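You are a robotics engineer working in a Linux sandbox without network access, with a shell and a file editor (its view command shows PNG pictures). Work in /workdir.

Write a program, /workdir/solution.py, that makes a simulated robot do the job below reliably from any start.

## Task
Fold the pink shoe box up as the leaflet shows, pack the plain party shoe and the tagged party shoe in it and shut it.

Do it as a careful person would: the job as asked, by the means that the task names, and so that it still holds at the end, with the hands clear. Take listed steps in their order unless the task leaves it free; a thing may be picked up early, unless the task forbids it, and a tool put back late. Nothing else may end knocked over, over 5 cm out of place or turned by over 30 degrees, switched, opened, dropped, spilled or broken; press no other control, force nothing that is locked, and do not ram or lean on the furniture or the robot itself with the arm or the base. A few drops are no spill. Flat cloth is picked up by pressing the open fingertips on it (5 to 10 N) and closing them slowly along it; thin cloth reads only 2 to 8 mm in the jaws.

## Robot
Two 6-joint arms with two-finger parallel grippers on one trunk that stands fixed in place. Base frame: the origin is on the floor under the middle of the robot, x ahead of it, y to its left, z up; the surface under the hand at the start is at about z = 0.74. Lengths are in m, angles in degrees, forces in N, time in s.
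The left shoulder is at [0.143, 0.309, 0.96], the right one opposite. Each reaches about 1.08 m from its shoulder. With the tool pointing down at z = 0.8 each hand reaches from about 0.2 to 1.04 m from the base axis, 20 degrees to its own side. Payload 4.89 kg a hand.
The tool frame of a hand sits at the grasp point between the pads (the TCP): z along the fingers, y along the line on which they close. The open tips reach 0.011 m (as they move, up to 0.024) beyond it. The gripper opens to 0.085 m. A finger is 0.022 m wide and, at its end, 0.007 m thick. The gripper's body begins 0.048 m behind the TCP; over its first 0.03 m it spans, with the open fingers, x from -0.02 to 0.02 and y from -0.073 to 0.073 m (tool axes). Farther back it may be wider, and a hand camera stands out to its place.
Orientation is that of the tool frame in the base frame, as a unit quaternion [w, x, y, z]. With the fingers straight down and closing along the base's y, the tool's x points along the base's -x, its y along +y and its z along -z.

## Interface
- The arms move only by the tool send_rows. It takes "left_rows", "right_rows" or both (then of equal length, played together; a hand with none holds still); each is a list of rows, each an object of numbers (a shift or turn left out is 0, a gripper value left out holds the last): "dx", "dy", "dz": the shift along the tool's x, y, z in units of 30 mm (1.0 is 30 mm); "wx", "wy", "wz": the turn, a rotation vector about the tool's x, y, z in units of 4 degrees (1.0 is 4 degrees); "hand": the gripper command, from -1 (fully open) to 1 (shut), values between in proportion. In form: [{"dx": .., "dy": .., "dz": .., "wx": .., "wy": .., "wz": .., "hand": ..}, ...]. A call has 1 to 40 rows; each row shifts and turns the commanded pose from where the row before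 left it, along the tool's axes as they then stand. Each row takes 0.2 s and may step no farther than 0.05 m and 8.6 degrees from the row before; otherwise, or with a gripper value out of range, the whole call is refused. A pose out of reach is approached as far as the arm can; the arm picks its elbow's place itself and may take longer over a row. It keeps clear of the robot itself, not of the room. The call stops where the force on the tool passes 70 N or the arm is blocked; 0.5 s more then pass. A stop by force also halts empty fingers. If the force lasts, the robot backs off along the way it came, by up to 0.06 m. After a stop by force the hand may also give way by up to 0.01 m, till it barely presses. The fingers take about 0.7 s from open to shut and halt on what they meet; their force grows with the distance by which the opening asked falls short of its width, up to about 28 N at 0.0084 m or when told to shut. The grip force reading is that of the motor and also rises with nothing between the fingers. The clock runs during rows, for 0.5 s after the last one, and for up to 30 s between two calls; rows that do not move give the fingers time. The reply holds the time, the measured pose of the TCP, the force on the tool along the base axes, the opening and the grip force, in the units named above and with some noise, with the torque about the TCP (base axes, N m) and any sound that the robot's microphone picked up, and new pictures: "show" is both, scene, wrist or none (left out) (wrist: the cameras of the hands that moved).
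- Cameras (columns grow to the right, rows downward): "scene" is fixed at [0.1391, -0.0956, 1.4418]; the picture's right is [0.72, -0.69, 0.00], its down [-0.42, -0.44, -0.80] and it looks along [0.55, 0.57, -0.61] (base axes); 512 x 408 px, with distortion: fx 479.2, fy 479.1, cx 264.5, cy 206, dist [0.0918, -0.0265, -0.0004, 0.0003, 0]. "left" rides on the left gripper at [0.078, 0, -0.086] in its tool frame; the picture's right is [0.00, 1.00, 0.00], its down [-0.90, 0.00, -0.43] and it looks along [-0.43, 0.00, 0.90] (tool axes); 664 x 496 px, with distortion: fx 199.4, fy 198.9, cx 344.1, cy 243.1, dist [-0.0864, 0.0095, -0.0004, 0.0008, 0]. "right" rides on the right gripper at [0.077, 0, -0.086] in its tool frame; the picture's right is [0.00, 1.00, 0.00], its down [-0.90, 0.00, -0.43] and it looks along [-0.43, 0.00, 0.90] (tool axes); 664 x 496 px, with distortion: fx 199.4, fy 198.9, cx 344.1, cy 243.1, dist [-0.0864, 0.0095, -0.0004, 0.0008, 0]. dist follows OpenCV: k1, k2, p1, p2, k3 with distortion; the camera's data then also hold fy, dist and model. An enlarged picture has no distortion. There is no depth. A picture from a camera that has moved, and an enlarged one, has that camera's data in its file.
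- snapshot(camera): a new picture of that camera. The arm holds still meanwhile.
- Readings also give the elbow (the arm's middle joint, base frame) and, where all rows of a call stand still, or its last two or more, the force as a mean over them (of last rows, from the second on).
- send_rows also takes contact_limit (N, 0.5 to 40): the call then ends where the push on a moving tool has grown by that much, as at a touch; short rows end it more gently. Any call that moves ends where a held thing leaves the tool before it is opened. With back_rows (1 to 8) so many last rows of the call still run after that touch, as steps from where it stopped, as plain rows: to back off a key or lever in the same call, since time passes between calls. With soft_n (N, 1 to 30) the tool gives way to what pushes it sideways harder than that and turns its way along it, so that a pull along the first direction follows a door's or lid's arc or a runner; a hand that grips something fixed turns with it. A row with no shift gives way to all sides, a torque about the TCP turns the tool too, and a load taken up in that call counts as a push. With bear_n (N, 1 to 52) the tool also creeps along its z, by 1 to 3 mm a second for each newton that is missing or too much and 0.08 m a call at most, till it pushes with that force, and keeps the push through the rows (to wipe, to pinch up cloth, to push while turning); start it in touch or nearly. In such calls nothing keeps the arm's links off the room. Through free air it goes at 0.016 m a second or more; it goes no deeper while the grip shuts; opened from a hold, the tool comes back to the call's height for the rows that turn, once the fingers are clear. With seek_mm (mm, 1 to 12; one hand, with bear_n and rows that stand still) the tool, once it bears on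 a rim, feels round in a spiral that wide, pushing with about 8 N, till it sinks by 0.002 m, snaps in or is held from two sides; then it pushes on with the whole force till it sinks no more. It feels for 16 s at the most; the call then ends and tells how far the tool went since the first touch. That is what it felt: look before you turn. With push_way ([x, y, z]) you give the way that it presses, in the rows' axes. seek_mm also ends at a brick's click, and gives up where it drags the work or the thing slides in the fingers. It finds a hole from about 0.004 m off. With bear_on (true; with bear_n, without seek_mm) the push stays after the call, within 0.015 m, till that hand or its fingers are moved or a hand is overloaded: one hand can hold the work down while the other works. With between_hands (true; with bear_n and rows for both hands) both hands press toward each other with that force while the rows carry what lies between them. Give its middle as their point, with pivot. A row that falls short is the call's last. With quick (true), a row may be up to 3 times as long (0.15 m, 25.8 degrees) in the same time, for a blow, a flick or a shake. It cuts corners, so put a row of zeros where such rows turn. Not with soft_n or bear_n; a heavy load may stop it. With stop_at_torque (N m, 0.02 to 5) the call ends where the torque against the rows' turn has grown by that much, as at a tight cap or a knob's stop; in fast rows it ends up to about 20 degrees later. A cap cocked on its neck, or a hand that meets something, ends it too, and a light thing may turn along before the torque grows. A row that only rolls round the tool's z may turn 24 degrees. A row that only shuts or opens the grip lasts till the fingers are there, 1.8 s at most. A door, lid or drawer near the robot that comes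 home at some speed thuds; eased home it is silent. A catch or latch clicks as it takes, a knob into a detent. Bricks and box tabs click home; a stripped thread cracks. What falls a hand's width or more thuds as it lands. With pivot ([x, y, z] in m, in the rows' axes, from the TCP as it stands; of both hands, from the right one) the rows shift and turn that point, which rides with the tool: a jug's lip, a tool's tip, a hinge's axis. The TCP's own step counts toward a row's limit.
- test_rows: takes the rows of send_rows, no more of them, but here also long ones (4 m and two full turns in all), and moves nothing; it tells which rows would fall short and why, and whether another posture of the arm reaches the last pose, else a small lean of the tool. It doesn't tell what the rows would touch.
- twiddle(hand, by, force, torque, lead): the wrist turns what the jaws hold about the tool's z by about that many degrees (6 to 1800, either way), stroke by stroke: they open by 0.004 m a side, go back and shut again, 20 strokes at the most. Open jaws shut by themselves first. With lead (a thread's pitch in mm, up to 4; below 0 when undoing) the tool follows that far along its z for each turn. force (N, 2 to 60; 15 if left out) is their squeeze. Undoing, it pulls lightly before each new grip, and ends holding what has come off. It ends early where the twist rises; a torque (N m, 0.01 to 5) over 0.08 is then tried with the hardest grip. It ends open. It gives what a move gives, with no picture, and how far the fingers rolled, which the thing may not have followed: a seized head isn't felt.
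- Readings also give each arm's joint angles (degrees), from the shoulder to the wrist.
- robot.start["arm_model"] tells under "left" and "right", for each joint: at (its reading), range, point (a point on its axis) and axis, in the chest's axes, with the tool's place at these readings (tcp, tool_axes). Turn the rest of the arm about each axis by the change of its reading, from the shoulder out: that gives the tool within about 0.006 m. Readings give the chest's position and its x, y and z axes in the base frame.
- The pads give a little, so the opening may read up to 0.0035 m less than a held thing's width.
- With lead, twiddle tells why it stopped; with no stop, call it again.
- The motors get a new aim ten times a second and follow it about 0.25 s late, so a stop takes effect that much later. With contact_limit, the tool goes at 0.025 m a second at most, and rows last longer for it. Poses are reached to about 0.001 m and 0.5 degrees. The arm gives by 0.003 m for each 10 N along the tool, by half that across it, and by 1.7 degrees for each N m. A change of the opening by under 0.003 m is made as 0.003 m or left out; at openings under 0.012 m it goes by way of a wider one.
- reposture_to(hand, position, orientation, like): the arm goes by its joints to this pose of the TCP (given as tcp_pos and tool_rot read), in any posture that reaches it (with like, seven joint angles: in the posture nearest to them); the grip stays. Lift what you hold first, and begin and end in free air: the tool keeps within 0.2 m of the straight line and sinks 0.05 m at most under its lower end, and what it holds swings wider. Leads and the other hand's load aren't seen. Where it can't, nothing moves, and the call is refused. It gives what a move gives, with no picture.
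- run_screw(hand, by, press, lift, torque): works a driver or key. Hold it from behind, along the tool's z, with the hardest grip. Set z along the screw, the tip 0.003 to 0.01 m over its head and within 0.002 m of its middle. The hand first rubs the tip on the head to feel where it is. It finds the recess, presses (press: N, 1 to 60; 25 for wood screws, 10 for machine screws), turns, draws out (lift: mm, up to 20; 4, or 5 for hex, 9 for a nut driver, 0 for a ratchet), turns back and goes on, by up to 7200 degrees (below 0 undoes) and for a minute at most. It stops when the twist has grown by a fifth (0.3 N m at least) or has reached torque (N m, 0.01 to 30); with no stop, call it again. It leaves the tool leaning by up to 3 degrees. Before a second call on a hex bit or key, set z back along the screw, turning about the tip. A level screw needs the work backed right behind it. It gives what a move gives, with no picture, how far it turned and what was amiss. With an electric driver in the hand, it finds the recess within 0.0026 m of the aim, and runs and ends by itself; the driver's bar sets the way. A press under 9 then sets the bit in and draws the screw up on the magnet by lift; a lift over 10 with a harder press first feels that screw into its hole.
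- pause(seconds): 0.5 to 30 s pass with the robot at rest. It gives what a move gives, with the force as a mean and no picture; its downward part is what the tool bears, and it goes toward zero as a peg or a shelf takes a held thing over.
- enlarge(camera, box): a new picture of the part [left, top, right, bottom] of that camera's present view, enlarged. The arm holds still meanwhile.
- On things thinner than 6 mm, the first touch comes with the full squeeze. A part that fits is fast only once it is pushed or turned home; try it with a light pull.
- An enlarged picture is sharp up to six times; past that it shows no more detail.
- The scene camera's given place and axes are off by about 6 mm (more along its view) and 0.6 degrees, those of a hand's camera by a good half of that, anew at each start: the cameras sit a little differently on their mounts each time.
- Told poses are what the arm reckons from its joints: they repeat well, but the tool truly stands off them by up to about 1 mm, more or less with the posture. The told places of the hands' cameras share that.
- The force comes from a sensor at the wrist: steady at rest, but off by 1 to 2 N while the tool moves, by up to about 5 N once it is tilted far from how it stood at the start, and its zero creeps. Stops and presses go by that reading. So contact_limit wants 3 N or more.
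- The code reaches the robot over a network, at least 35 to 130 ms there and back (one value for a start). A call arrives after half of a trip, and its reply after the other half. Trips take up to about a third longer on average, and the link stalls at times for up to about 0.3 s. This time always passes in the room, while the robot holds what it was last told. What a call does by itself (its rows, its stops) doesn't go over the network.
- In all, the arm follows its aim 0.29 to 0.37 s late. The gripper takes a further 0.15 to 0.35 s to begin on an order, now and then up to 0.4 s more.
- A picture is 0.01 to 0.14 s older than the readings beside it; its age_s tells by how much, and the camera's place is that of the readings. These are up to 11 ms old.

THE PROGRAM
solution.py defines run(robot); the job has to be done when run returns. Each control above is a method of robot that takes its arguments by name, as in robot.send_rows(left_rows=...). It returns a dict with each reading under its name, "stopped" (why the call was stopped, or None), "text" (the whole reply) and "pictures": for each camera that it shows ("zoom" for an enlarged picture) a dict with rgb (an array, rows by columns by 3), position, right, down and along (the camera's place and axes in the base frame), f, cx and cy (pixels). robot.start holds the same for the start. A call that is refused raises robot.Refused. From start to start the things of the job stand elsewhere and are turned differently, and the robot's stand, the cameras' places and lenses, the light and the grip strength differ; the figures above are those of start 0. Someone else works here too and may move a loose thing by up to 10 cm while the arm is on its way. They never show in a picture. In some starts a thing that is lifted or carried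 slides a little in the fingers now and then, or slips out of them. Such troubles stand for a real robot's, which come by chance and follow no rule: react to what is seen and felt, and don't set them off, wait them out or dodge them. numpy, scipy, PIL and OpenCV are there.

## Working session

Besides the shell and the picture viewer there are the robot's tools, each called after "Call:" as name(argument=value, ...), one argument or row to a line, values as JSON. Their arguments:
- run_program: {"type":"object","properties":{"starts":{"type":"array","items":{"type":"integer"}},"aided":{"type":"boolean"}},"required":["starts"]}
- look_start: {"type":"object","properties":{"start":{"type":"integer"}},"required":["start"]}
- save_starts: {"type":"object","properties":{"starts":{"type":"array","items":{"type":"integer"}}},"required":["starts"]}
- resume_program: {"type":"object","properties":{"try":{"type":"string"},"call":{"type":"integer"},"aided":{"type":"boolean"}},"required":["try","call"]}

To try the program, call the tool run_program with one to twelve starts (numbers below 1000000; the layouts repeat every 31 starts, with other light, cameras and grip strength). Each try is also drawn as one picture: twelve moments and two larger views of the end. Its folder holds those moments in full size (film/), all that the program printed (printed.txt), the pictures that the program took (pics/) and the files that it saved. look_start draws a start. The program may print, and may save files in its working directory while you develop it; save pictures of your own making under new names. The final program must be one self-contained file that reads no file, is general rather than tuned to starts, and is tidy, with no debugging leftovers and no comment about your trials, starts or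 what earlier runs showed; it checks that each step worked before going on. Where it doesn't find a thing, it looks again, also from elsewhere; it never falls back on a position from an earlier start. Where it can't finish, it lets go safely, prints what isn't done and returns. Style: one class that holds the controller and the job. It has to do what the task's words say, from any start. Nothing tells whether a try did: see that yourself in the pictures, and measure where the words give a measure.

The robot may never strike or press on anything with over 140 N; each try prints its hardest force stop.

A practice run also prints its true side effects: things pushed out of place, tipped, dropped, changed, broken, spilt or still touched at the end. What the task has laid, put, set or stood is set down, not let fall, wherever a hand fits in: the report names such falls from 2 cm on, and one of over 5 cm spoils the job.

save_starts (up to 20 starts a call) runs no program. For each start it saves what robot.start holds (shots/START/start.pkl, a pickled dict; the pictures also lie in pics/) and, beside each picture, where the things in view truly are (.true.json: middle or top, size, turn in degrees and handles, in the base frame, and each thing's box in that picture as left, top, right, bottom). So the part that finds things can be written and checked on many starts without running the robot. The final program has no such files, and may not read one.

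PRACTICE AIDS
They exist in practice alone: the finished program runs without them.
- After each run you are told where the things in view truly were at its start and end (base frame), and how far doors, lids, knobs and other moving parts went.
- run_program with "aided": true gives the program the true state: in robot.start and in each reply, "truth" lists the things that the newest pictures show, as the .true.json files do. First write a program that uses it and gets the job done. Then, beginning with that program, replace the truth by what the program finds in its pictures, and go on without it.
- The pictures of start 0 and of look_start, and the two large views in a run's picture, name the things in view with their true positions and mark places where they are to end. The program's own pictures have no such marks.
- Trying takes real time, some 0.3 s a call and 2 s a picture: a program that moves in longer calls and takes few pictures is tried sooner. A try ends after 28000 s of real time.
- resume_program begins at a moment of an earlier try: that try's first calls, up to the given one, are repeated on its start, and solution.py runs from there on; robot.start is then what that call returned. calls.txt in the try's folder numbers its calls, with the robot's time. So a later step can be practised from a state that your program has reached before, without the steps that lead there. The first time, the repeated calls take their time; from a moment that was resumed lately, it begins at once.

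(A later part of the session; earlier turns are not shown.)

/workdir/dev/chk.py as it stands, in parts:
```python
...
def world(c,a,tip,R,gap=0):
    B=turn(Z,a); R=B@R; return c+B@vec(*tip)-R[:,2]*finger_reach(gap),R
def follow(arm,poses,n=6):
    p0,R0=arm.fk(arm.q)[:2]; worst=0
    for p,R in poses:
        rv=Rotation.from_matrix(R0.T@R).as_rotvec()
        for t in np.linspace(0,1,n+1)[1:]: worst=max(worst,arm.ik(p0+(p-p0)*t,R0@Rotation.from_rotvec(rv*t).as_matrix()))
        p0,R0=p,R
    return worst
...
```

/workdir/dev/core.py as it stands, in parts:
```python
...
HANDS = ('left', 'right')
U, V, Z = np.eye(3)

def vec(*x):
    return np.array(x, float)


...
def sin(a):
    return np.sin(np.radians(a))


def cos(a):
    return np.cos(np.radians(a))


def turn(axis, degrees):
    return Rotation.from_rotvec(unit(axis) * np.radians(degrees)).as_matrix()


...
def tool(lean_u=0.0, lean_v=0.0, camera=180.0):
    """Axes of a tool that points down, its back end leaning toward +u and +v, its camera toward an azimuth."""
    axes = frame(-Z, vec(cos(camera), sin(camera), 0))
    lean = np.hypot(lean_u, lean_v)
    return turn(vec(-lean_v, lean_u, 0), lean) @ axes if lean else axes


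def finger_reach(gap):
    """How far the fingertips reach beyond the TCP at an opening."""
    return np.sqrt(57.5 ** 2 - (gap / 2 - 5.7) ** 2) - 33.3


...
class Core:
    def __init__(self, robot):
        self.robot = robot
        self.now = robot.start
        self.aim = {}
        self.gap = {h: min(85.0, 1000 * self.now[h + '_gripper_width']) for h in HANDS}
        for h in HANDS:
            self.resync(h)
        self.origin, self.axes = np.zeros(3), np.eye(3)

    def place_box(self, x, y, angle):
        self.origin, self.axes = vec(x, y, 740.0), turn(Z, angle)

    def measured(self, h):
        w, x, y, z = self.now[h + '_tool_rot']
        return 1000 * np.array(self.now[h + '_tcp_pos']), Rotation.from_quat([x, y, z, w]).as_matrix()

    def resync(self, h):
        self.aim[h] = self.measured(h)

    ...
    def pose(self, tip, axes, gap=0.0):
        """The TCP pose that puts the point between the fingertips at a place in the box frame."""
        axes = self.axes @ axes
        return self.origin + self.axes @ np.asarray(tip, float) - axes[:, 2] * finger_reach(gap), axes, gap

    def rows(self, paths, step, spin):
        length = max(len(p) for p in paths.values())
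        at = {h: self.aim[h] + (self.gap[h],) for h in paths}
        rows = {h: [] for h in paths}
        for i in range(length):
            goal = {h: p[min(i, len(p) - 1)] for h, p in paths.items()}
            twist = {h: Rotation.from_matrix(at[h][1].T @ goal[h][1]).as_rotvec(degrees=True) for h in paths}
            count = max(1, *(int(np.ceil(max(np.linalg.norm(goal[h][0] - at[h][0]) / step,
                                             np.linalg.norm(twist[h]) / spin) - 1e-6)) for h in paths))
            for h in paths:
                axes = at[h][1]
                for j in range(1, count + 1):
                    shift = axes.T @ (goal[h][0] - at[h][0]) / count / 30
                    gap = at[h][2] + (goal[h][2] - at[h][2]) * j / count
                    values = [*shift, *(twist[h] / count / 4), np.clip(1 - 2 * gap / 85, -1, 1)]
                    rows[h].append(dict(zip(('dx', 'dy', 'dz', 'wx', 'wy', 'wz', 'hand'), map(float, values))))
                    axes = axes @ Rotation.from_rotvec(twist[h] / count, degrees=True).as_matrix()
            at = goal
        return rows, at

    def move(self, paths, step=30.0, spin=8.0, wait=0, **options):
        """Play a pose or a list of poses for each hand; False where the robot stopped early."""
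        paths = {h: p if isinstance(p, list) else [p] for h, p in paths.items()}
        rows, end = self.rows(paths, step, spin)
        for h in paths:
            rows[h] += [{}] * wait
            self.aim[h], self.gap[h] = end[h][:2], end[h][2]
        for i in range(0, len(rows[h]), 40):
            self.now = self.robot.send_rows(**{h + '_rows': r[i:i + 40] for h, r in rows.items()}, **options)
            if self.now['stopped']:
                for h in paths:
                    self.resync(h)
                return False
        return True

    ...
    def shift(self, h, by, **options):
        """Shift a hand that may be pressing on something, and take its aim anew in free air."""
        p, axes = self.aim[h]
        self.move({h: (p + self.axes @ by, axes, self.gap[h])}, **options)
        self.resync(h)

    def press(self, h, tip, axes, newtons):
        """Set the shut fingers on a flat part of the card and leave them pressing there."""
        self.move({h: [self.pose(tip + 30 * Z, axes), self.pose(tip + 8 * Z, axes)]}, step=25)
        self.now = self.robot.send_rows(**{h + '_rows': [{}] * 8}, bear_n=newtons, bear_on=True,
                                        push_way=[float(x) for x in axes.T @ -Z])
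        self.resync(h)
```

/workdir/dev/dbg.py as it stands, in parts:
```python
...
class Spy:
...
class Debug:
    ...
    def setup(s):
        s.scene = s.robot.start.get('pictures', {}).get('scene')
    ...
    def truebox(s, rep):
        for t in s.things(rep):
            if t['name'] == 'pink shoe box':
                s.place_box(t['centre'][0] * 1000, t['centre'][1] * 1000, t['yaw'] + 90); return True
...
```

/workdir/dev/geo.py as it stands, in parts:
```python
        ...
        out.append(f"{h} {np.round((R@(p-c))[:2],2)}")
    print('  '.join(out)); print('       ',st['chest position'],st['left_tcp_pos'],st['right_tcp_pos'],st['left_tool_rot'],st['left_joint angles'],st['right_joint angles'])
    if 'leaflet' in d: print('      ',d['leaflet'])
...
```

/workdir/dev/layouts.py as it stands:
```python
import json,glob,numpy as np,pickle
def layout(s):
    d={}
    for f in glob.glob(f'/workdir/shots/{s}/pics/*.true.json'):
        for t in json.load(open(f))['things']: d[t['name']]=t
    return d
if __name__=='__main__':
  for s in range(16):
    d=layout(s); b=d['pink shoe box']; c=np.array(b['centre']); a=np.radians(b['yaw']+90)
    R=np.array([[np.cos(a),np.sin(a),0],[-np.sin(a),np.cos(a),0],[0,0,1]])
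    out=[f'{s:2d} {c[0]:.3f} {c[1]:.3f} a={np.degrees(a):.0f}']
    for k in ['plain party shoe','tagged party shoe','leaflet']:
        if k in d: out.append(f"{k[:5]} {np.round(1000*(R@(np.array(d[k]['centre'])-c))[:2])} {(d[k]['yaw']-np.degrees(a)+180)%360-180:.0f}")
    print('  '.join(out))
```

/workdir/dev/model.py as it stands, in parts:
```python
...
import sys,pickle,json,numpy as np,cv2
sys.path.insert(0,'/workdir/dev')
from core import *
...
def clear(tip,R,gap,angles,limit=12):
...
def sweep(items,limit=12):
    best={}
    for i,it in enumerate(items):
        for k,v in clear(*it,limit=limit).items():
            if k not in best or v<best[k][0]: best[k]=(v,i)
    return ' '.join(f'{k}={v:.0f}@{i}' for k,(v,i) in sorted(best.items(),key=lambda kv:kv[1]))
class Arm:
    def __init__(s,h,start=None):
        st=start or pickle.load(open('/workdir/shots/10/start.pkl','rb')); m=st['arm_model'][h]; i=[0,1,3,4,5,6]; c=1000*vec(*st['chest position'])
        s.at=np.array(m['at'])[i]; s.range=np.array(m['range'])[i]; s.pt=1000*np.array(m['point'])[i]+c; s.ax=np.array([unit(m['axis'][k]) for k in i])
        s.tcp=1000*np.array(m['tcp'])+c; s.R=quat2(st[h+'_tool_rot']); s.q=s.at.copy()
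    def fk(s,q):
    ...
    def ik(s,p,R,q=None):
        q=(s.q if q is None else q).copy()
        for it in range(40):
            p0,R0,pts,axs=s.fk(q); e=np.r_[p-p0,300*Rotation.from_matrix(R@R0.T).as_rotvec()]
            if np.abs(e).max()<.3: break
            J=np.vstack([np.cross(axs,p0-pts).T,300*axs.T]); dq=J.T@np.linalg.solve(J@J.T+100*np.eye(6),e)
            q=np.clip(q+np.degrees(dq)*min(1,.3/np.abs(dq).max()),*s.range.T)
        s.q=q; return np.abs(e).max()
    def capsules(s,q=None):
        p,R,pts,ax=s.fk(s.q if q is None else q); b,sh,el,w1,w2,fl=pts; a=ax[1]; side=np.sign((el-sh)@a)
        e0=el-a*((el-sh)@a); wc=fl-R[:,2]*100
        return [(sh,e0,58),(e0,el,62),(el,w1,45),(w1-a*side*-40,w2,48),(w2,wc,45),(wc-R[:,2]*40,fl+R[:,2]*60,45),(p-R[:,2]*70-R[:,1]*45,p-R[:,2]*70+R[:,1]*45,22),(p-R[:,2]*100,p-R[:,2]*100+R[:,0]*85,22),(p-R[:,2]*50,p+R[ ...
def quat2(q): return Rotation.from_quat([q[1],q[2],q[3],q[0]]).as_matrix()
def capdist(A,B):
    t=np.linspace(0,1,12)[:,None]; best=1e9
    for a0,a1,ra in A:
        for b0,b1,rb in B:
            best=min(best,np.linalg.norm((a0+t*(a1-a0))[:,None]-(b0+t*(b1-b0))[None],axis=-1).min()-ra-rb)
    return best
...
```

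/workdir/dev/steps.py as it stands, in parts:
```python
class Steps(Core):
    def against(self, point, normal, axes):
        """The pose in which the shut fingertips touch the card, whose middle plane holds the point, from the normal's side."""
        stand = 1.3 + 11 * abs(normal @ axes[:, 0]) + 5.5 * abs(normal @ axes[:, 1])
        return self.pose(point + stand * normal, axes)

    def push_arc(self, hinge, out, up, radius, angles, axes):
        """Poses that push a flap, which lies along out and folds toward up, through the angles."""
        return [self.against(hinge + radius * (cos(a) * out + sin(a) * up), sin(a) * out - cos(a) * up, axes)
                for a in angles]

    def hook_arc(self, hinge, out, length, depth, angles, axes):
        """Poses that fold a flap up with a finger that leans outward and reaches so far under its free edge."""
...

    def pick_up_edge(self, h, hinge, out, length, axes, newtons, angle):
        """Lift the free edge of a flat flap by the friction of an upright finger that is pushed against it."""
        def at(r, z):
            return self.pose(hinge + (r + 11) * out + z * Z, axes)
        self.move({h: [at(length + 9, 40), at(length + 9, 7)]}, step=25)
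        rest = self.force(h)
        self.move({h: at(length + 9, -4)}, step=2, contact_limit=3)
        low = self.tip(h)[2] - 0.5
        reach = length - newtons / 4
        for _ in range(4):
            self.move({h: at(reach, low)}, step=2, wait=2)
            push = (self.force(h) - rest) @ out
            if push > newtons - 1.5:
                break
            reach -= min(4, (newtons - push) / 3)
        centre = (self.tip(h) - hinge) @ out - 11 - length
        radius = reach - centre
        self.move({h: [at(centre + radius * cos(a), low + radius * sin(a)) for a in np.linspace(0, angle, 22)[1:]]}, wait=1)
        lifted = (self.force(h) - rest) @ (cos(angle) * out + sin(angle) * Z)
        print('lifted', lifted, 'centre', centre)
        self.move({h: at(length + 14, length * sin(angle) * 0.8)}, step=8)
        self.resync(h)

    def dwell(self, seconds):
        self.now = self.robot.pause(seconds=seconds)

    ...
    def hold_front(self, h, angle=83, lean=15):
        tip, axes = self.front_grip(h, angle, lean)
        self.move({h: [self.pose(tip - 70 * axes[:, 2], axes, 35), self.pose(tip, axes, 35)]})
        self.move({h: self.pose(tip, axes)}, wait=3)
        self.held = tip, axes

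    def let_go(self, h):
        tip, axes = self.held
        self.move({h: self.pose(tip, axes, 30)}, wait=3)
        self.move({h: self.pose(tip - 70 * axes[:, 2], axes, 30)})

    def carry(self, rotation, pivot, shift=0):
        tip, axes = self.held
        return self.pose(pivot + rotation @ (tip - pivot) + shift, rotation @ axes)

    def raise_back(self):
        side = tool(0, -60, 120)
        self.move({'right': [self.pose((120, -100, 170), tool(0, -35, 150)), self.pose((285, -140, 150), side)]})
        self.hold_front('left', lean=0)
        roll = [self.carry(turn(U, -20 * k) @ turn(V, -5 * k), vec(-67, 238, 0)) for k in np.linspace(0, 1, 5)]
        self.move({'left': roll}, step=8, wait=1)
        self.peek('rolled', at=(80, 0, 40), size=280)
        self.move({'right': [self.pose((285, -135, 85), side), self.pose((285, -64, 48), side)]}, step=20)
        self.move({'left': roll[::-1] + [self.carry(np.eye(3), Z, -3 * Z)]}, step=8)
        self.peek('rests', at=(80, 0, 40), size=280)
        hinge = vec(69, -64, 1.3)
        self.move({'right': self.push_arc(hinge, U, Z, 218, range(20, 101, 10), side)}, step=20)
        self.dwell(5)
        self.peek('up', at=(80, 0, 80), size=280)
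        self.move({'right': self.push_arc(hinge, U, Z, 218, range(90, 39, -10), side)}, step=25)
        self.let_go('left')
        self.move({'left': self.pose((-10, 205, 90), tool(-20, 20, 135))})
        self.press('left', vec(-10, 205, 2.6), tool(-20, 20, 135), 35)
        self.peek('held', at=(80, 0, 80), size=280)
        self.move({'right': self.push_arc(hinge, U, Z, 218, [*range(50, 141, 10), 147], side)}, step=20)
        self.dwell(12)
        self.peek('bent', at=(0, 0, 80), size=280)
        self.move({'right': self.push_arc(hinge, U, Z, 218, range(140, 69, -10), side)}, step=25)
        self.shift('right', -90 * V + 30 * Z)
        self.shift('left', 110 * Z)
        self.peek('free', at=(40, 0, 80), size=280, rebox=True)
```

View /workdir/pics/tops.png

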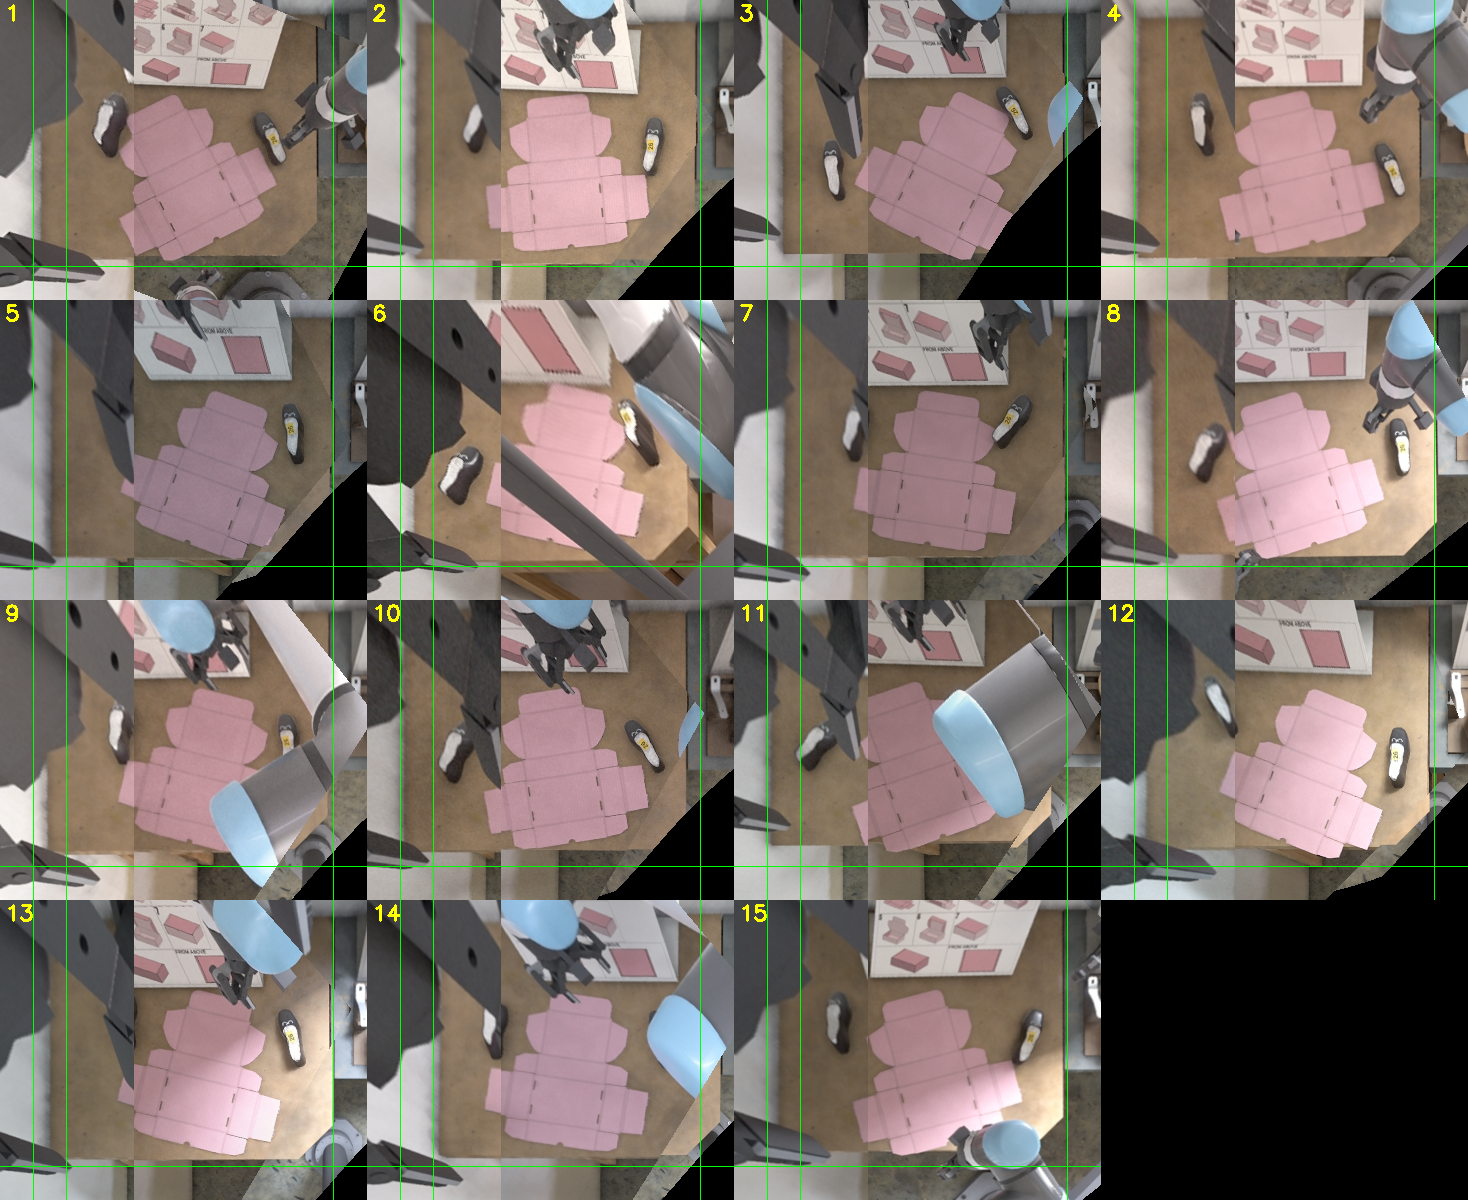

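```bash
cd /workdir; python3 - <<'EOF'
s=open('/workdir/dev/core.py').read()
i=s.index('    def press(self')
s=s[:i]+'''    def press(self, h, tip, axes, newtons, gap=0.0):
        """Set the fingertips on a flat part of the card and leave them pressing there."""
        self.move({h: [self.pose(tip + 30 * Z, axes, gap), self.pose(tip + 8 * Z, axes, gap)]}, step=25)
        self.now = self.robot.send_rows(**{h + '_rows': [{}] * 8}, bear_n=newtons, bear_on=True,
                                        push_way=[float(x) for x in axes.T @ -Z])
        self.resync(h)
'''
s=s.replace("U, V, Z = np.eye(3)","HAND = {1: 'left', -1: 'right'}\nU, V, Z = np.eye(3)")
open('/workdir/dev/core.py','w').write(s)
s=open('/workdir/dev/steps.py').read()
i=s.index('    def raise_back(self):')
s=s[:i]+'''    def raise_back(self):
        side = tool(0, -60, 120)
        self.move({'right': [self.pose((120, -100, 170), tool(0, -35, 150)), self.pose((285, -140, 150), side)]})
        self.hold_front('left', 80, lean=0)
        roll = [self.carry(turn(U, -18 * k) @ turn(V, -5 * k), vec(-67, 238, 0)) for k in np.linspace(0, 1, 5)]
        self.move({'left': roll}, step=8, wait=1)
        self.move({'right': [self.pose((285, -135, 85), side), self.pose((285, -64, 48), side)]}, step=20)
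        self.move({'left': roll[::-1]}, step=8)
        self.let_go('left')
        self.move({'left': self.pose((-15, -20, 100), tool(-20, 0, 180))})
        self.press('left', vec(-15, -20, 2.6), tool(-20, 0, 180), 35)
        hinge = vec(69, -64, 1.3)
        self.move({'right': self.push_arc(hinge, U, Z, 218, range(20, 106, 5), side)}, step=20)
        self.dwell(4)
        self.move({'right': self.push_arc(hinge, U, Z, 218, range(100, 39, -10), side)}, step=25)
        self.shift('left', 110 * Z)
        self.move({'left': self.pose((-10, 205, 100), tool(-25, 10, 135))})
        self.press('left', vec(-10, 205, 2.6), tool(-25, 10, 135), 35)
        self.move({'right': self.push_arc(hinge, U, Z, 218, [*range(50, 141, 10), 148], side)}, step=20)
        self.dwell(12)
        self.move({'right': self.push_arc(hinge, U, Z, 218, range(140, 69, -10), side)}, step=25)
        self.shift('right', -110 * V + 30 * Z)
        self.shift('left', 110 * Z)

    def hold_base(self, side):
        axes = tool(0, side * 15, 180 - 90 * side)
        self.move({HAND[side]: self.pose((-10, side * 70, 120), axes, 45)})
        self.press(HAND[side], vec(0, side * 45, 2.6), axes, 35, 45)

    def ear_path(self, side, end, wall, angles):
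        along, inward = vec(end * cos(wall), 0, sin(wall)), vec(-end * sin(wall), 0, cos(wall))
        hinge = vec(end * 69, side * 105, 1.3) + 20 * along
        poses = []
        for a in angles:
            axes = tool(np.interp(a, (20, 130), (8, -15)) * end - 5, side * np.interp(a, (20, 130), (36 + 6 * end, 25)))
            poses += self.push_arc(hinge, side * V, inward, 48, [a], axes)
        return poses

    def fold_ear(self, side, end, wall=80):
        h = HAND[side]
        path = self.ear_path(side, end, wall, [-25, *range(-10, 151, 10), 158])
        p, axes, _ = path[0]
        outside = p + self.axes @ vec(0, side * 45, 45)
        self.move({h: [(outside + 50 * Z - self.axes @ U * 70 * (end + 1), axes, 0), (outside + 50 * Z, axes, 0), (outside, axes, 0)]})
        self.move({h: path}, step=12)
        self.dwell(10)
        self.peek('ear bent', at=(0, side * 60, 40), size=200)
        back = self.ear_path(side, end, wall, range(150, 69, -10))
        p, axes, _ = back[-1]
        self.move({h: back + [(p + self.axes @ vec(-20, side * 30, 70), axes, 0)]}, step=15)

    def squeeze_path(self, hinge, out, inward, thick, radius, angles, axes):
        """Poses in which one finger folds a flap right over while the other comes to lie behind its panel."""
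        poses = []
        for a in angles:
            normal = sin(a) * out - cos(a) * inward
            stand = 1.3 + 11 * abs(normal @ axes[:, 0]) + 2.5 * abs(normal @ axes[:, 1])
            finger = hinge + radius * (cos(a) * out + sin(a) * inward) + stand * normal
            behind = np.interp(a, (95, 130), (14, 2)) + thick
            gap = (radius + behind - 3.5) if a < 90 else (finger - hinge) @ inward - 3.5 + behind
            poses.append(self.pose(finger - (3.5 + gap / 2) * inward, axes, gap))
        return poses

    def fold_side(self, side):
        h, out = HAND[side], side * V
        hinge, lift, axes = vec(0, side * 108.3, 1.3), tool(0, 0.5 * side, 180 - 90 * side), tool(-8, 0, 180)
        self.move({h: self.pose((0, side * 250, 110), lift)})
        self.pick_up_edge(h, hinge - 1.3 * Z, out, 130, lift, 9, 50)
        self.peek('lifted', at=(0, side * 100, 40), size=220)
        lean = tool(-8, side * 25, 180)
        self.move({h: [self.pose((0, side * 255, 80), lean), self.pose((0, side * 250, 15), lean)]})
        self.move({h: self.hook_arc(hinge, out, 130, 15, range(10, 61, 5), lean)}, step=10)
        self.move({h: [self.hook_arc(hinge, out, 130, 15, [a], tool(-8, side * (90 - a) * 25 / 30, 180))[0] for a in (70, 80, 90)]}, step=10)
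        self.peek('up', at=(0, side * 100, 40), size=220)
        top = vec(0, side * 103, 65.5)
        path = self.squeeze_path(top, Z, -out, 6.6, 46, range(0, 171, 10), axes)
        self.move({h: path[0]}, step=5)
        self.move({h: path[1:10]}, step=5)
        self.peek('level', at=(0, side * 100, 40), size=220)
        self.move({h: path[10:15]}, step=4)
        self.peek('140', at=(0, side * 100, 40), size=220)
        self.move({h: path[15:]}, step=3)
        self.move({h: self.pose((0, side * 105, 20), axes)}, wait=6)
        self.peek('squeezed', at=(0, side * 100, 40), size=220)
        self.move({h: self.pose((0, side * 105, 20), axes, 30)}, wait=3)
        self.move({h: self.pose((-12, side * 105, 110), axes, 30)})
        self.peek('done', at=(0, side * 100, 40), size=220)
'''
open('/workdir/dev/steps.py','w').write(s)
EOF
cat > dev/mock.py <<'EOF'
"kinematic stand-in for the robot: reach, arm-arm, room clearances per step"
import sys,inspect; sys.path.insert(0,'/workdir/dev')
from model import *
from layouts import layout
def load(extra=''):
    ns={}; exec(open('/workdir/dev/core.py').read()+open('/workdir/dev/steps.py').read()+extra,ns); ns['print']=lambda *a,**k:None
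    class M(ns['Steps']):
        def peek(s,*a,**k): pass
        say=ang=peek
    return M,ns
class Mock:
    class Refused(Exception): pass
    def __init__(s,n,centre=None):
        s.start=pickle.load(open(f'/workdir/shots/{n}/start.pkl','rb')); s.arm={h:Arm(h,s.start) for h in HANDS}
        s.p={h:1000*vec(*s.start[h+'_tcp_pos']) for h in HANDS}; s.R={h:quat2(s.start[h+'_tool_rot']) for h in HANDS}; s.g={h:85. for h in HANDS}
        b=layout(n)['pink shoe box']; s.c=vec(*b['centre'][:2],.74)*1000; s.a=b['yaw']+90; s.log={}; s.tag=''; s.panels=None; s.ignore=(); s.ctl=None; s.hits={}; s.t=0
        s.T=turn(Z,-45 if n else 0); s.on=True
    def note(s,k,v,big=False):
        d=s.log.setdefault(s.tag,{}); d[k]=v if k not in d else (max if big else min)(d[k],v)
    def reply(s,stopped=None):
        r={'stopped':stopped,'text':'','clock':s.t}
        for h in HANDS:
            x,y,z,w=Rotation.from_matrix(s.R[h]).as_quat(); r.update({h+'_tcp_pos':s.p[h]/1000,h+'_tool_rot':[w,x,y,z],h+'_gripper_width':s.g[h]/1000,h+'_force':[0,0,0],h+'_joint angles':np.insert(s.arm[h].q,2,0)})
        return r
    def pause(s,seconds): s.t+=seconds; return s.reply()
    def send_rows(s,left_rows=None,right_rows=None,**o):
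        rows={h:r for h,r in (('left',left_rows),('right',right_rows)) if r}
        for i in range(len(next(iter(rows.values())))):
            s.t+=.2
            for h,r in rows.items():
                g=lambda *k:vec(*[r[i].get(x,0) for x in k])
                s.p[h]=s.p[h]+s.R[h]@g('dx','dy','dz')*30; s.R[h]=s.R[h]@Rotation.from_rotvec(g('wx','wy','wz')*4,degrees=True).as_matrix()
                if 'hand' in r[i]: s.g[h]=(1-r[i]['hand'])*42.5
                s.note('err'+h[0],s.arm[h].ik(s.p[h],s.R[h]),True); q=s.arm[h].q
                s.note('j6',175-abs(q[5])); s.note('j5',min(q[4]%180,180-q[4]%180)); s.note('elb',min(q[2],164-q[2]))
                if s.panels is not None:
                    c=s.ctl; R=c.axes.T@s.R[h]; tip=c.axes.T@(s.p[h]-c.origin)+R[:,2]*finger_reach(s.g[h])
                    for k,v in clear(tip,R,s.g[h],s.panels,limit=10).items():
                        if not any(k.endswith(x) for x in s.ignore):
                            d=s.hits.setdefault(s.tag,{}); k=h[0]+' '+k
                            if v<d.get(k,(99,))[0]: d[k]=(v,tip)
            C={h:s.arm[h].capsules() for h in HANDS}; s.note('arms',capdist(*C.values()))
            for h in rows:
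                for a,b,r in C[h]:
                    for t in (0,.5,1):
                        x=s.T.T@(a+t*(b-a)-s.c); s.note('wallv',x[1]+r,True)
                        if x[2]-r<265 and abs(x[1])<260: s.note('leafu',x[0]+r-.36*max(0,x[2]-r),True)
                s.note('low',min(min(a[2],b[2])-r for a,b,r in C[h][:6])-740)
        s.t+=.5
        return s.reply()
    def report(s):
        for t,d in s.log.items(): print(f'{t:12s}',' '.join(f'{k}={v:.0f}' for k,v in sorted(d.items())))
        for t,d in s.hits.items(): print('  ',t,'; '.join(f'{k}={v:.0f}@{p.round()}' for k,(v,p) in sorted(d.items(),key=lambda kv:kv[1][0])).replace('. ',' ').replace('  ',' '))
def worst(logs):
    out={}
    for n,log in logs.items():
        for t,d in log.items():
            for k,v in d.items():
                big=k[:3] in('err','wal','lea'); o=out.setdefault(t,{})
                if k not in o or (v>o[k][0])==big: o[k]=(v,n)
    for t,d in out.items(): print(f'{t:12s}',' '.join(f'{k}={v:.0f}({n})' for k,(v,n) in sorted(d.items())))
EOF
cat > dev/t1.py <<'EOF'
from mock import *
M,ns=load()
def go(n,pose=None,hits=False):
    r=Mock(n); d=M(r); r.ctl=d; d.place_box(*r.c[:2],r.a)
    def step(tag,f,*a,pan=None,ign=()):
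        r.tag=tag; r.panels=pan if hits else None; r.ignore=('finger+:table','finger-:table')+ign; f(*a)
    step('front',d.raise_front); step('back',d.raise_back)
    if pose: d.place_box(*pose)
    P=dict(FW=80,BW=79)
    step('park',d.move,{'right':d.pose((100,-220,200),tool(0,-35,180))})
    for s,n_ in((-1,'R'),(1,'L')):
        step('hold'+n_,d.hold_base,-s,pan=P,ign=('base',))
        step('earF'+n_,d.fold_ear,s,-1,pan=P,ign=(n_+'FE','base')); P[n_+'FE']=95
        step('earB'+n_,d.fold_ear,s,1,pan=P,ign=(n_+'BE','base')); P[n_+'BE']=95
        if s<0: d.shift('left',vec(-10,100,110))
    for s,n_ in((1,'L'),(-1,'R')):
        if s<0: d.shift('right',vec(-10,-100,110)); step('hold2',d.hold_base,-s,pan=P,ign=('base',))
        step('side'+n_,d.fold_side,s,pan=P,ign=(n_+'OW',n_+'IW',n_+'WT','base')); P.update({n_+'OW':90,n_+'WT':90,n_+'IW':90})
    return r
if __name__=='__main__':
    go(10,hits=True).report()
    worst({n:go(n).log for n in range(1,16)})
EOF
cd dev; time python3 t1.py
```

```text
front        arms=18 elb=31 errl=0 errr=0 j5=71 j6=99 leafu=106 low=47 wallv=275
back         arms=59 elb=32 errl=0 errr=0 j5=35 j6=46 leafu=330 low=56 wallv=333
park         arms=399 elb=40 errr=0 j5=37 j6=91 leafu=150 low=162 wallv=-147
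holdR        arms=263 elb=74 errl=0 j5=68 j6=63 leafu=28 low=66 wallv=328
earFR        arms=72 elb=21 errr=0 j5=61 j6=114 leafu=56 low=59 wallv=-45
earBR        arms=69 elb=23 errl=0 errr=0 j5=51 j6=58 leafu=168 low=49 wallv=335
holdL        arms=160 elb=33 errr=0 j5=70 j6=136 leafu=61 low=66 wallv=-26
earFL        arms=72 elb=64 errl=0 j5=58 j6=63 leafu=-14 low=60 wallv=377
earBL        arms=68 elb=2 errl=151 j5=56 j6=130 leafu=101 low=-38 wallv=491
sideL        arms=52 elb=48 errl=0 errr=0 j5=61 j6=55 leafu=43 low=57 wallv=449
hold2        arms=160 elb=74 errl=0 j5=76 j6=63 leafu=28 low=66 wallv=277
sideR        arms=52 elb=21 errr=0 j5=74 j6=117 leafu=83 low=56 wallv=-24
   earBR r link:RLW=5@[ 104 -143  16.]
   earBL l link:LLW=5@[104 143 16.]
   sideL l finger-:LFE=0@[ -0 105 20.]; l finger-:LBE=0@[ -0 105 20.]; l link:LFE=0@[ -0 105 20.]; r finger-:RBE=1@[ -4 -85 55.]; r finger+:RFE=1@[ -4 -85 55.]; l finger+:LFE=4@[ -0 105 20.]; l finger+:LBE=4@[ -0 105 20.]; l link:LBE=6@[ -0 105 20.]; r link:RFE=7@[ -2 -65 33.]; r link:RBE=7@[ -2 -65 33.]
   sideR r finger+:RFE=0@[ -0 -105  20.]; r finger+:RBE=0@[ -0 -105  20.]; r link:RFE=0@[ -0 -105  20.]; r finger-:RFE=4@[ -0 -105  20.]; r finger-:RBE=4@[ -0 -105  20.]; r link:RBE=6@[ -0 -105  20.]
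front        arms=18(5) elb=22(11) errl=0(3) errr=0(5) j5=57(5) j6=72(1) leafu=233(3) low=47(14) wallv=341(11)
back         arms=59(1) elb=10(3) errl=897(11) errr=0(9) j5=30(1) j6=0(15) leafu=411(1) low=49(5) wallv=412(9)
park         arms=306(5) elb=10(3) errr=0(11) j5=33(11) j6=41(3) leafu=215(1) low=162(15) wallv=-84(1)
holdR        arms=246(5) elb=34(9) errl=330(5) j5=65(5) j6=0(5) leafu=90(5) low=66(7) wallv=401(9)
earFR        arms=53(5) elb=0(11) errr=0(11) j5=56(1) j6=57(3) leafu=151(1) low=59(10) wallv=-24(3)
earBR        arms=63(5) elb=4(9) errl=206(5) errr=0(2) j5=48(1) j6=0(5) leafu=237(1) low=49(10) wallv=369(9)
holdL        arms=160(7) elb=17(11) errr=0(4) j5=58(1) j6=82(3) leafu=93(14) low=66(8) wallv=-19(1)
earFL        arms=72(7) elb=2(9) errl=601(5) j5=57(11) j6=0(5) leafu=99(5) low=18(9) wallv=475(9)
earBL        arms=47(7) elb=2(14) errl=923(14) j5=41(9) j6=0(5) leafu=150(5) low=-181(3) wallv=510(9)
sideL        arms=52(2) elb=2(14) errl=917(14) errr=0(4) j5=57(14) j6=0(5) leafu=120(5) low=-184(6) wallv=473(3)
hold2        arms=130(5) elb=0(14) errl=697(14) j5=75(11) j6=0(5) leafu=90(5) low=66(15) wallv=296(2)
sideR        arms=36(5) elb=6(11) errr=0(12) j5=65(1) j6=67(3) leafu=155(1) low=56(8) wallv=-13(3)
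real	0m53.784s
user	0m53.355s
sys	0m0.544s
```

```bash
cd /workdir/dev; cat > t2.py <<'EOF'
from mock import *
from chk import *
for n in range(16):
    r=Mock(n); print(n, *(f"{h} {r.p[h].round()} az{np.degrees(np.arctan2(r.R[h][1,0],r.R[h][0,0])):.0f} q{r.arm[h].q.round()}" for h in HANDS))
r=Mock(5)
for h in HANDS:
  for sgn in (1,-1):
    a=Arm(h,r.start); o=[]
    for az in range(180,180+sgn*220,sgn*20):
        e=follow(a,[world(r.c,0,(0,0,50),tool(0,0,az))]); o.append(f'{az}:{a.q[5]:.0f}')
    print(h,a.q[0].round(),*o)
print(a.range)
EOF
python3 t2.py | sed 's/\. / /g; s/  */ /g'
```

```text
0 left [ 498 579 1078.] az180 q[-37 -6 105 99 90 -37.] right [ 560 19 1055.] az180 q[30 23 75 98 90 30.]
1 left [ 553 90 1024.] az180 q[ 21 14 92 106 90 21.] right [ 632 -341 1018.] az180 q[ -6 12 95 107 90 -6.]
2 left [ 612 137 1071.] az180 q[15 16 82 98 90 15.] right [ 628 -358 1058.] az180 q[ -7 10 92 102 90 -7.]
3 left [ 706 241 1010.] az180 q[ 4 24 80 104 90 4.] right [ 680 -363 972.] az180 q[ -7 20 92 112 90 -7.]
4 left [ 547 125 1075.] az180 q[18 9 90 99 90 18.] right [ 523 -335 1077.] az180 q[ -6 -5 104 99 90 -6.]
5 left [ 700 350 1011.] az180 q[ -6 21 84 105 90 -6.] right [ 695 -238 992.] az180 q[ 4 24 83 107 90 4.]
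6 left [586 239 983.] az180 q[ 5 11 102 113 90 5.] right [ 626 -193 1004.] az180 q[ 9 17 91 108 90 9.]
7 left [ 592 241 1060.] az180 q[ 5 8 93 102 90 5.] right [ 602 -389 1056.] az180 q[-11 6 97 103 90 -11.]
8 left [ 628 154 1048.] az180 q[ 13 17 84 101 90 13.] right [ 656 -333 975.] az180 q[ -5 17 95 112 90 -5.]
9 left [ 552 96 1002.] az180 q[ 20 14 95 109 90 20.] right [ 595 -426 1068.] az180 q[-15 4 96 101 90 -15.]
10 left [659 252 989.] az180 q[ 3 19 91 110 90 3.] right [ 649 -273 998.] az180 q[ 1 17 92 109 90 1.]
11 left [643 171 979.] az180 q[ 11 21 89 110 90 11.] right [ 518 -370 1056.] az180 q[-11 -6 108 103 90 -11.]
12 left [ 532 176 1010.] az180 q[ 13 6 103 109 90 13.] right [ 640 -392 1037.] az180 q[-11 12 93 104 90 -11.]
13 left [636 228 987.] az180 q[ 6 17 93 110 90 6.] right [ 531 -354 1075.] az180 q[ -8 -4 104 100 90 -8.]
14 left [589 325 987.] az180 q[ -4 8 105 113 90 -4.] right [ 606 -214 1048.] az180 q[ 7 12 91 103 90 7.]
15 left [ 528 185 1067.] az180 q[ 12 3 98 101 90 12.] right [ 623 -337 1049.] az180 q[ -5 10 93 103 90 -5.]
left 18.0 180:18 200:38 220:58 240:78 260:98 280:118 300:138 320:158 340:175 360:175 380:175
left 18.0 180:18 160:-2 140:-22 120:-42 100:-62 80:-82 60:-102 40:-122 20:-142 0:-162 -20:-175
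right 28.0 180:28 200:8 220:-12 240:-32 260:-52 280:-72 300:-92 320:-112 340:-132 360:-152 380:-172
right 28.0 180:28 160:48 140:68 120:88 100:108 80:128 60:148 40:168 20:175 0:175 -20:175
[[-170 170.]
 [ -95 112.]
 [ 2 164.]
 [ -66 273.]
 [-170 170.]
 [-175 175.]]
```

```bash
cd /workdir; python3 - <<'EOF'
s=open('/workdir/dev/core.py').read()
i=s.index('    def rows(self'); j=s.index('    def move(self')
s=s[:i]+'''    def rows(self, paths, step, spin):
        at = {h: self.aim[h] + (self.gap[h],) for h in paths}
        rows = {h: [] for h in paths}
        for i in range(max(len(p) for p in paths.values())):
            goal = {h: p[min(i, len(p) - 1)] for h, p in paths.items()}
            count = max(1, *(int(np.ceil(np.linalg.norm(goal[h][0] - at[h][0]) / step - 1e-6)) for h in paths))
            while True:
                turns = {h: swing(at[h][1], goal[h][1], count) for h in paths}
                largest = max(np.degrees((r[:-1].inv() * r[1:]).magnitude().max()) for r in turns.values())
                if largest <= spin:
                    break
                count = int(np.ceil(count * largest / spin))
            for h, r in turns.items():
                shifts = r[:-1].inv().apply((goal[h][0] - at[h][0]) / count / 30)
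                twists = (r[:-1].inv() * r[1:]).as_rotvec(degrees=True) / 4
                hands = np.clip(1 - 2 * np.linspace(at[h][2], goal[h][2], count + 1)[1:] / 85, -1, 1)
                rows[h] += [dict(zip(('dx', 'dy', 'dz', 'wx', 'wy', 'wz', 'hand'), values))
                            for values in np.column_stack([shifts, twists, hands]).tolist()]
            at = goal
        return rows, at

'''+s[j:]
s=s.replace('''def finger_reach(''','''def swing(first, last, count):
    """Orientations from one to another on which the camera never faces ahead, where the wrist has its stop."""
    ends = []
    for axes in (first, last):
        across = np.cross(-Z, axes[:, 2])
        lean = across * np.arctan2(np.linalg.norm(across), -axes[2, 2]) / max(np.linalg.norm(across), 1e-9)
        x = Rotation.from_rotvec(-lean).apply(axes[:, 0])
        ends.append([*lean, np.arctan2(x[1], x[0]) % (2 * np.pi)])
    way = np.linspace(*ends, count + 1)
    return Rotation.from_rotvec(way[:, :3]) * Rotation.from_rotvec(way[:, 3:] * Z) * Rotation.from_rotvec(np.pi * U)


def finger_reach(''')
open('/workdir/dev/core.py','w').write(s)
s=open('/workdir/dev/steps.py').read()
s=s.replace('''            axes = tool(np.interp(a, (20, 130), (8, -15)) * end - 5, side * np.interp(a, (20, 130), (36 + 6 * end, 25)))
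            poses += self.push_arc(hinge, side * V, inward, 48, [a], axes)
''','''            axes = tool(np.interp(a, (20, 130), (-30, -22) if end > 0 else (-18, 5)), side * 17)
            radius = np.interp(a, (20, 70), (54, 48))
            poses += self.push_arc(hinge + np.interp(a, (20, 70), (10, 0)) * along, side * V, inward, radius, [a], axes)
''')
s=s.replace('''        path = self.ear_path(side, end, wall, [-25, *range(-10, 151, 10), 158])
        p, axes, _ = path[0]
        outside = p + self.axes @ vec(0, side * 45, 45)
        self.move({h: [(outside + 50 * Z - self.axes @ U * 70 * (end + 1), axes, 0), (outside + 50 * Z, axes, 0), (outside, axes, 0)]})
''','''        path = self.ear_path(side, end, wall, [-15, *range(0, 151, 10), 158])
        p, axes, _ = path[0]
        outside = p + self.axes @ V * side * 35
        self.move({h: [(outside - 90 * axes[:, 2], axes, 0), (outside - 20 * axes[:, 2], axes, 0), (outside, axes, 0)]})
''')
s=s.replace('''    def pick_up_edge(self, h, hinge, out, length, axes, newtons, angle):''','''    def pick_up_edge(self, h, hinge, out, length, axes, newtons, angle, onward=None):''')
s=s.replace('''        self.move({h: at(length + 14, length * sin(angle) * 0.8)}, step=8)
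''','''        if onward:
            self.move({h: [at(length * cos(a), length * sin(a) - np.interp(a, (angle, angle + 20), (0, 15)))
                           for a in range(angle + 5, onward + 1, 5)]}, step=10)
            self.dwell(5)
            self.peek('lifted', at=(0, out[1] * 100, 40), size=220)
        self.move({h: at(length + 14, length * sin(onward or angle) * 0.8)}, step=8)
''')
i=s.index("        hinge, lift, axes = vec(0, side * 108.3"); j=s.index("        top = vec(0, side * 103")
s=s[:i]+'''        hinge, lift, axes = vec(0, side * 108.3, 1.3), tool(0, 0.5 * side, 270), tool(-8, 0, 180)
        self.move({h: self.pose((0, side * 250, 110), lift)})
        self.pick_up_edge(h, hinge - 1.3 * Z, out, 130, lift, 9, 40, 95)
        self.peek('rest', at=(0, side * 100, 40), size=220)
        push = [self.against(hinge + 130 * (cos(a) * out + sin(a) * Z) - 17 * Z, out, axes) for a in (20, *range(30, 91, 10))]
        self.move({h: self.pose((0, side * 252, 90), axes)})
        self.move({h: push[1:]}, step=10)
        self.peek('up', at=(0, side * 100, 40), size=220)
'''+s[j:]
open('/workdir/dev/steps.py','w').write(s)
EOF
cd dev; time python3 t1.py
```

```text
front        arms=18 elb=31 errl=0 errr=0 j5=71 j6=99 leafu=104 low=47 wallv=275
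back         arms=59 elb=32 errl=0 errr=0 j5=35 j6=46 leafu=330 low=56 wallv=333
park         arms=399 elb=40 errr=0 j5=37 j6=89 leafu=148 low=162 wallv=-147
holdR        arms=263 elb=74 errl=0 j5=70 j6=63 leafu=28 low=66 wallv=325
earFR        arms=61 elb=25 errr=0 j5=62 j6=112 leafu=57 low=77 wallv=-32
earBR        arms=54 elb=31 errl=0 errr=0 j5=76 j6=58 leafu=129 low=69 wallv=335
holdL        arms=160 elb=38 errr=0 j5=80 j6=129 leafu=61 low=66 wallv=-26
earFL        arms=61 elb=58 errl=0 j5=65 j6=64 leafu=-23 low=77 wallv=336
earBL        arms=54 elb=73 errl=0 j5=59 j6=143 leafu=74 low=69 wallv=377
sideL        arms=52 elb=48 errl=0 errr=0 j5=64 j6=104 leafu=43 low=57 wallv=378
hold2        arms=160 elb=74 errl=0 j5=76 j6=63 leafu=28 low=66 wallv=277
sideR        arms=52 elb=38 errr=0 j5=82 j6=117 leafu=83 low=56 wallv=-24
   earBR r link:RLW=5@[ 97 -155  27.]; r link:RFE=5@[ 25 -104  29.]
   earBL l link:LLW=5@[ 97 155 27.]; l link:LFE=5@[ 25 104 29.]
   sideL l finger-:LFE=0@[ 0 105 20.]; l finger-:LBE=0@[ 0 105 20.]; l link:LFE=0@[ 0 105 20.]; r finger-:RBE=1@[ -4 -85 55.]; r finger+:RFE=1@[ -4 -85 55.]; l finger+:LFE=4@[ 0 105 20.]; l finger+:LBE=4@[ 0 105 20.]; l link:LBE=6@[ 0 105 20.]; r link:RFE=7@[ -2 -65 33.]; r link:RBE=7@[ -2 -65 33.]
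   sideR r finger+:RFE=0@[ -0 -105  20.]; r finger+:RBE=0@[ -0 -105  20.]; r link:RFE=0@[ -0 -105  20.]; r finger-:RFE=4@[ -0 -105  20.]; r finger-:RBE=4@[ -0 -105  20.]; r link:RBE=6@[ -0 -105  20.]
front        arms=18(5) elb=22(11) errl=0(3) errr=0(5) j5=57(5) j6=72(1) leafu=231(3) low=47(14) wallv=341(11)
back         arms=59(1) elb=10(3) errl=0(5) errr=0(9) j5=30(1) j6=11(3) leafu=411(1) low=49(5) wallv=412(9)
park         arms=306(5) elb=10(3) errr=0(4) j5=33(11) j6=40(3) leafu=213(1) low=162(15) wallv=-84(1)
holdR        arms=246(5) elb=34(9) errl=0(9) j5=66(5) j6=30(5) leafu=65(3) low=66(7) wallv=397(9)
earFR        arms=-8(5) elb=5(11) errr=0(10) j5=57(1) j6=50(3) leafu=150(1) low=77(8) wallv=-8(3)
earBR        arms=54(9) elb=4(9) errl=0(9) errr=0(11) j5=56(3) j6=27(5) leafu=177(1) low=69(8) wallv=369(9)
holdL        arms=75(5) elb=19(11) errr=0(13) j5=61(3) j6=73(3) leafu=93(14) low=66(8) wallv=-19(1)
earFL        arms=60(7) elb=20(9) errl=0(11) j5=65(10) j6=33(5) leafu=54(3) low=77(3) wallv=452(9)
earBL        arms=54(7) elb=19(9) errl=0(12) j5=55(12) j6=110(5) leafu=174(3) low=69(12) wallv=440(9)
sideL        arms=52(7) elb=2(9) errl=169(9) errr=0(4) j5=61(12) j6=81(1) leafu=152(3) low=-27(9) wallv=408(9)
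hold2        arms=130(5) elb=34(9) errl=0(9) j5=75(11) j6=30(5) leafu=65(3) low=66(7) wallv=307(9)
sideR        arms=35(5) elb=22(11) errr=0(12) j5=79(1) j6=69(3) leafu=155(1) low=56(8) wallv=-13(3)
real	0m42.018s
user	0m41.676s
sys	0m0.464s
```

```bash
cd /workdir; sed -n 49,54p runs/021_start10/calls.txt; cat > dev/mk.sh <<'EOF'
#!/bin/sh
cd /workdir; cat dev/core.py dev/steps.py dev/dbg.py > solution.py
cat >> solution.py <<EOT
class J(Debug, Steps): pass
def run(robot):
    d = J(Spy(robot)); d.setup(); d.truebox(robot.start) or d.peek('start', rebox=True, size=400); d.verbose = False
EOT
sed 's/^/    /' >> solution.py
EOF
dev/mk.sh <<'EOF'
d.shift('right', -110 * V + 30 * Z)
d.shift('left', 110 * Z)
d.move({'right': d.pose((100,-220,200),tool(0,-35,180))})
for s in (-1, 1):
    d.hold_base(-s)
    for e in (-1, 1):
        d.fold_ear(s, e); d.peek('ear', at=(0, s*60, 40), size=200)
    if s < 0: d.shift('left', vec(-10,60,130))
EOF
```

```text
49 127.2 s snapshot
50 128.7 s send_rows
51 128.8 s snapshot
52 133.9 s send_rows
53 146.5 s pause
54 146.6 s snapshot
```

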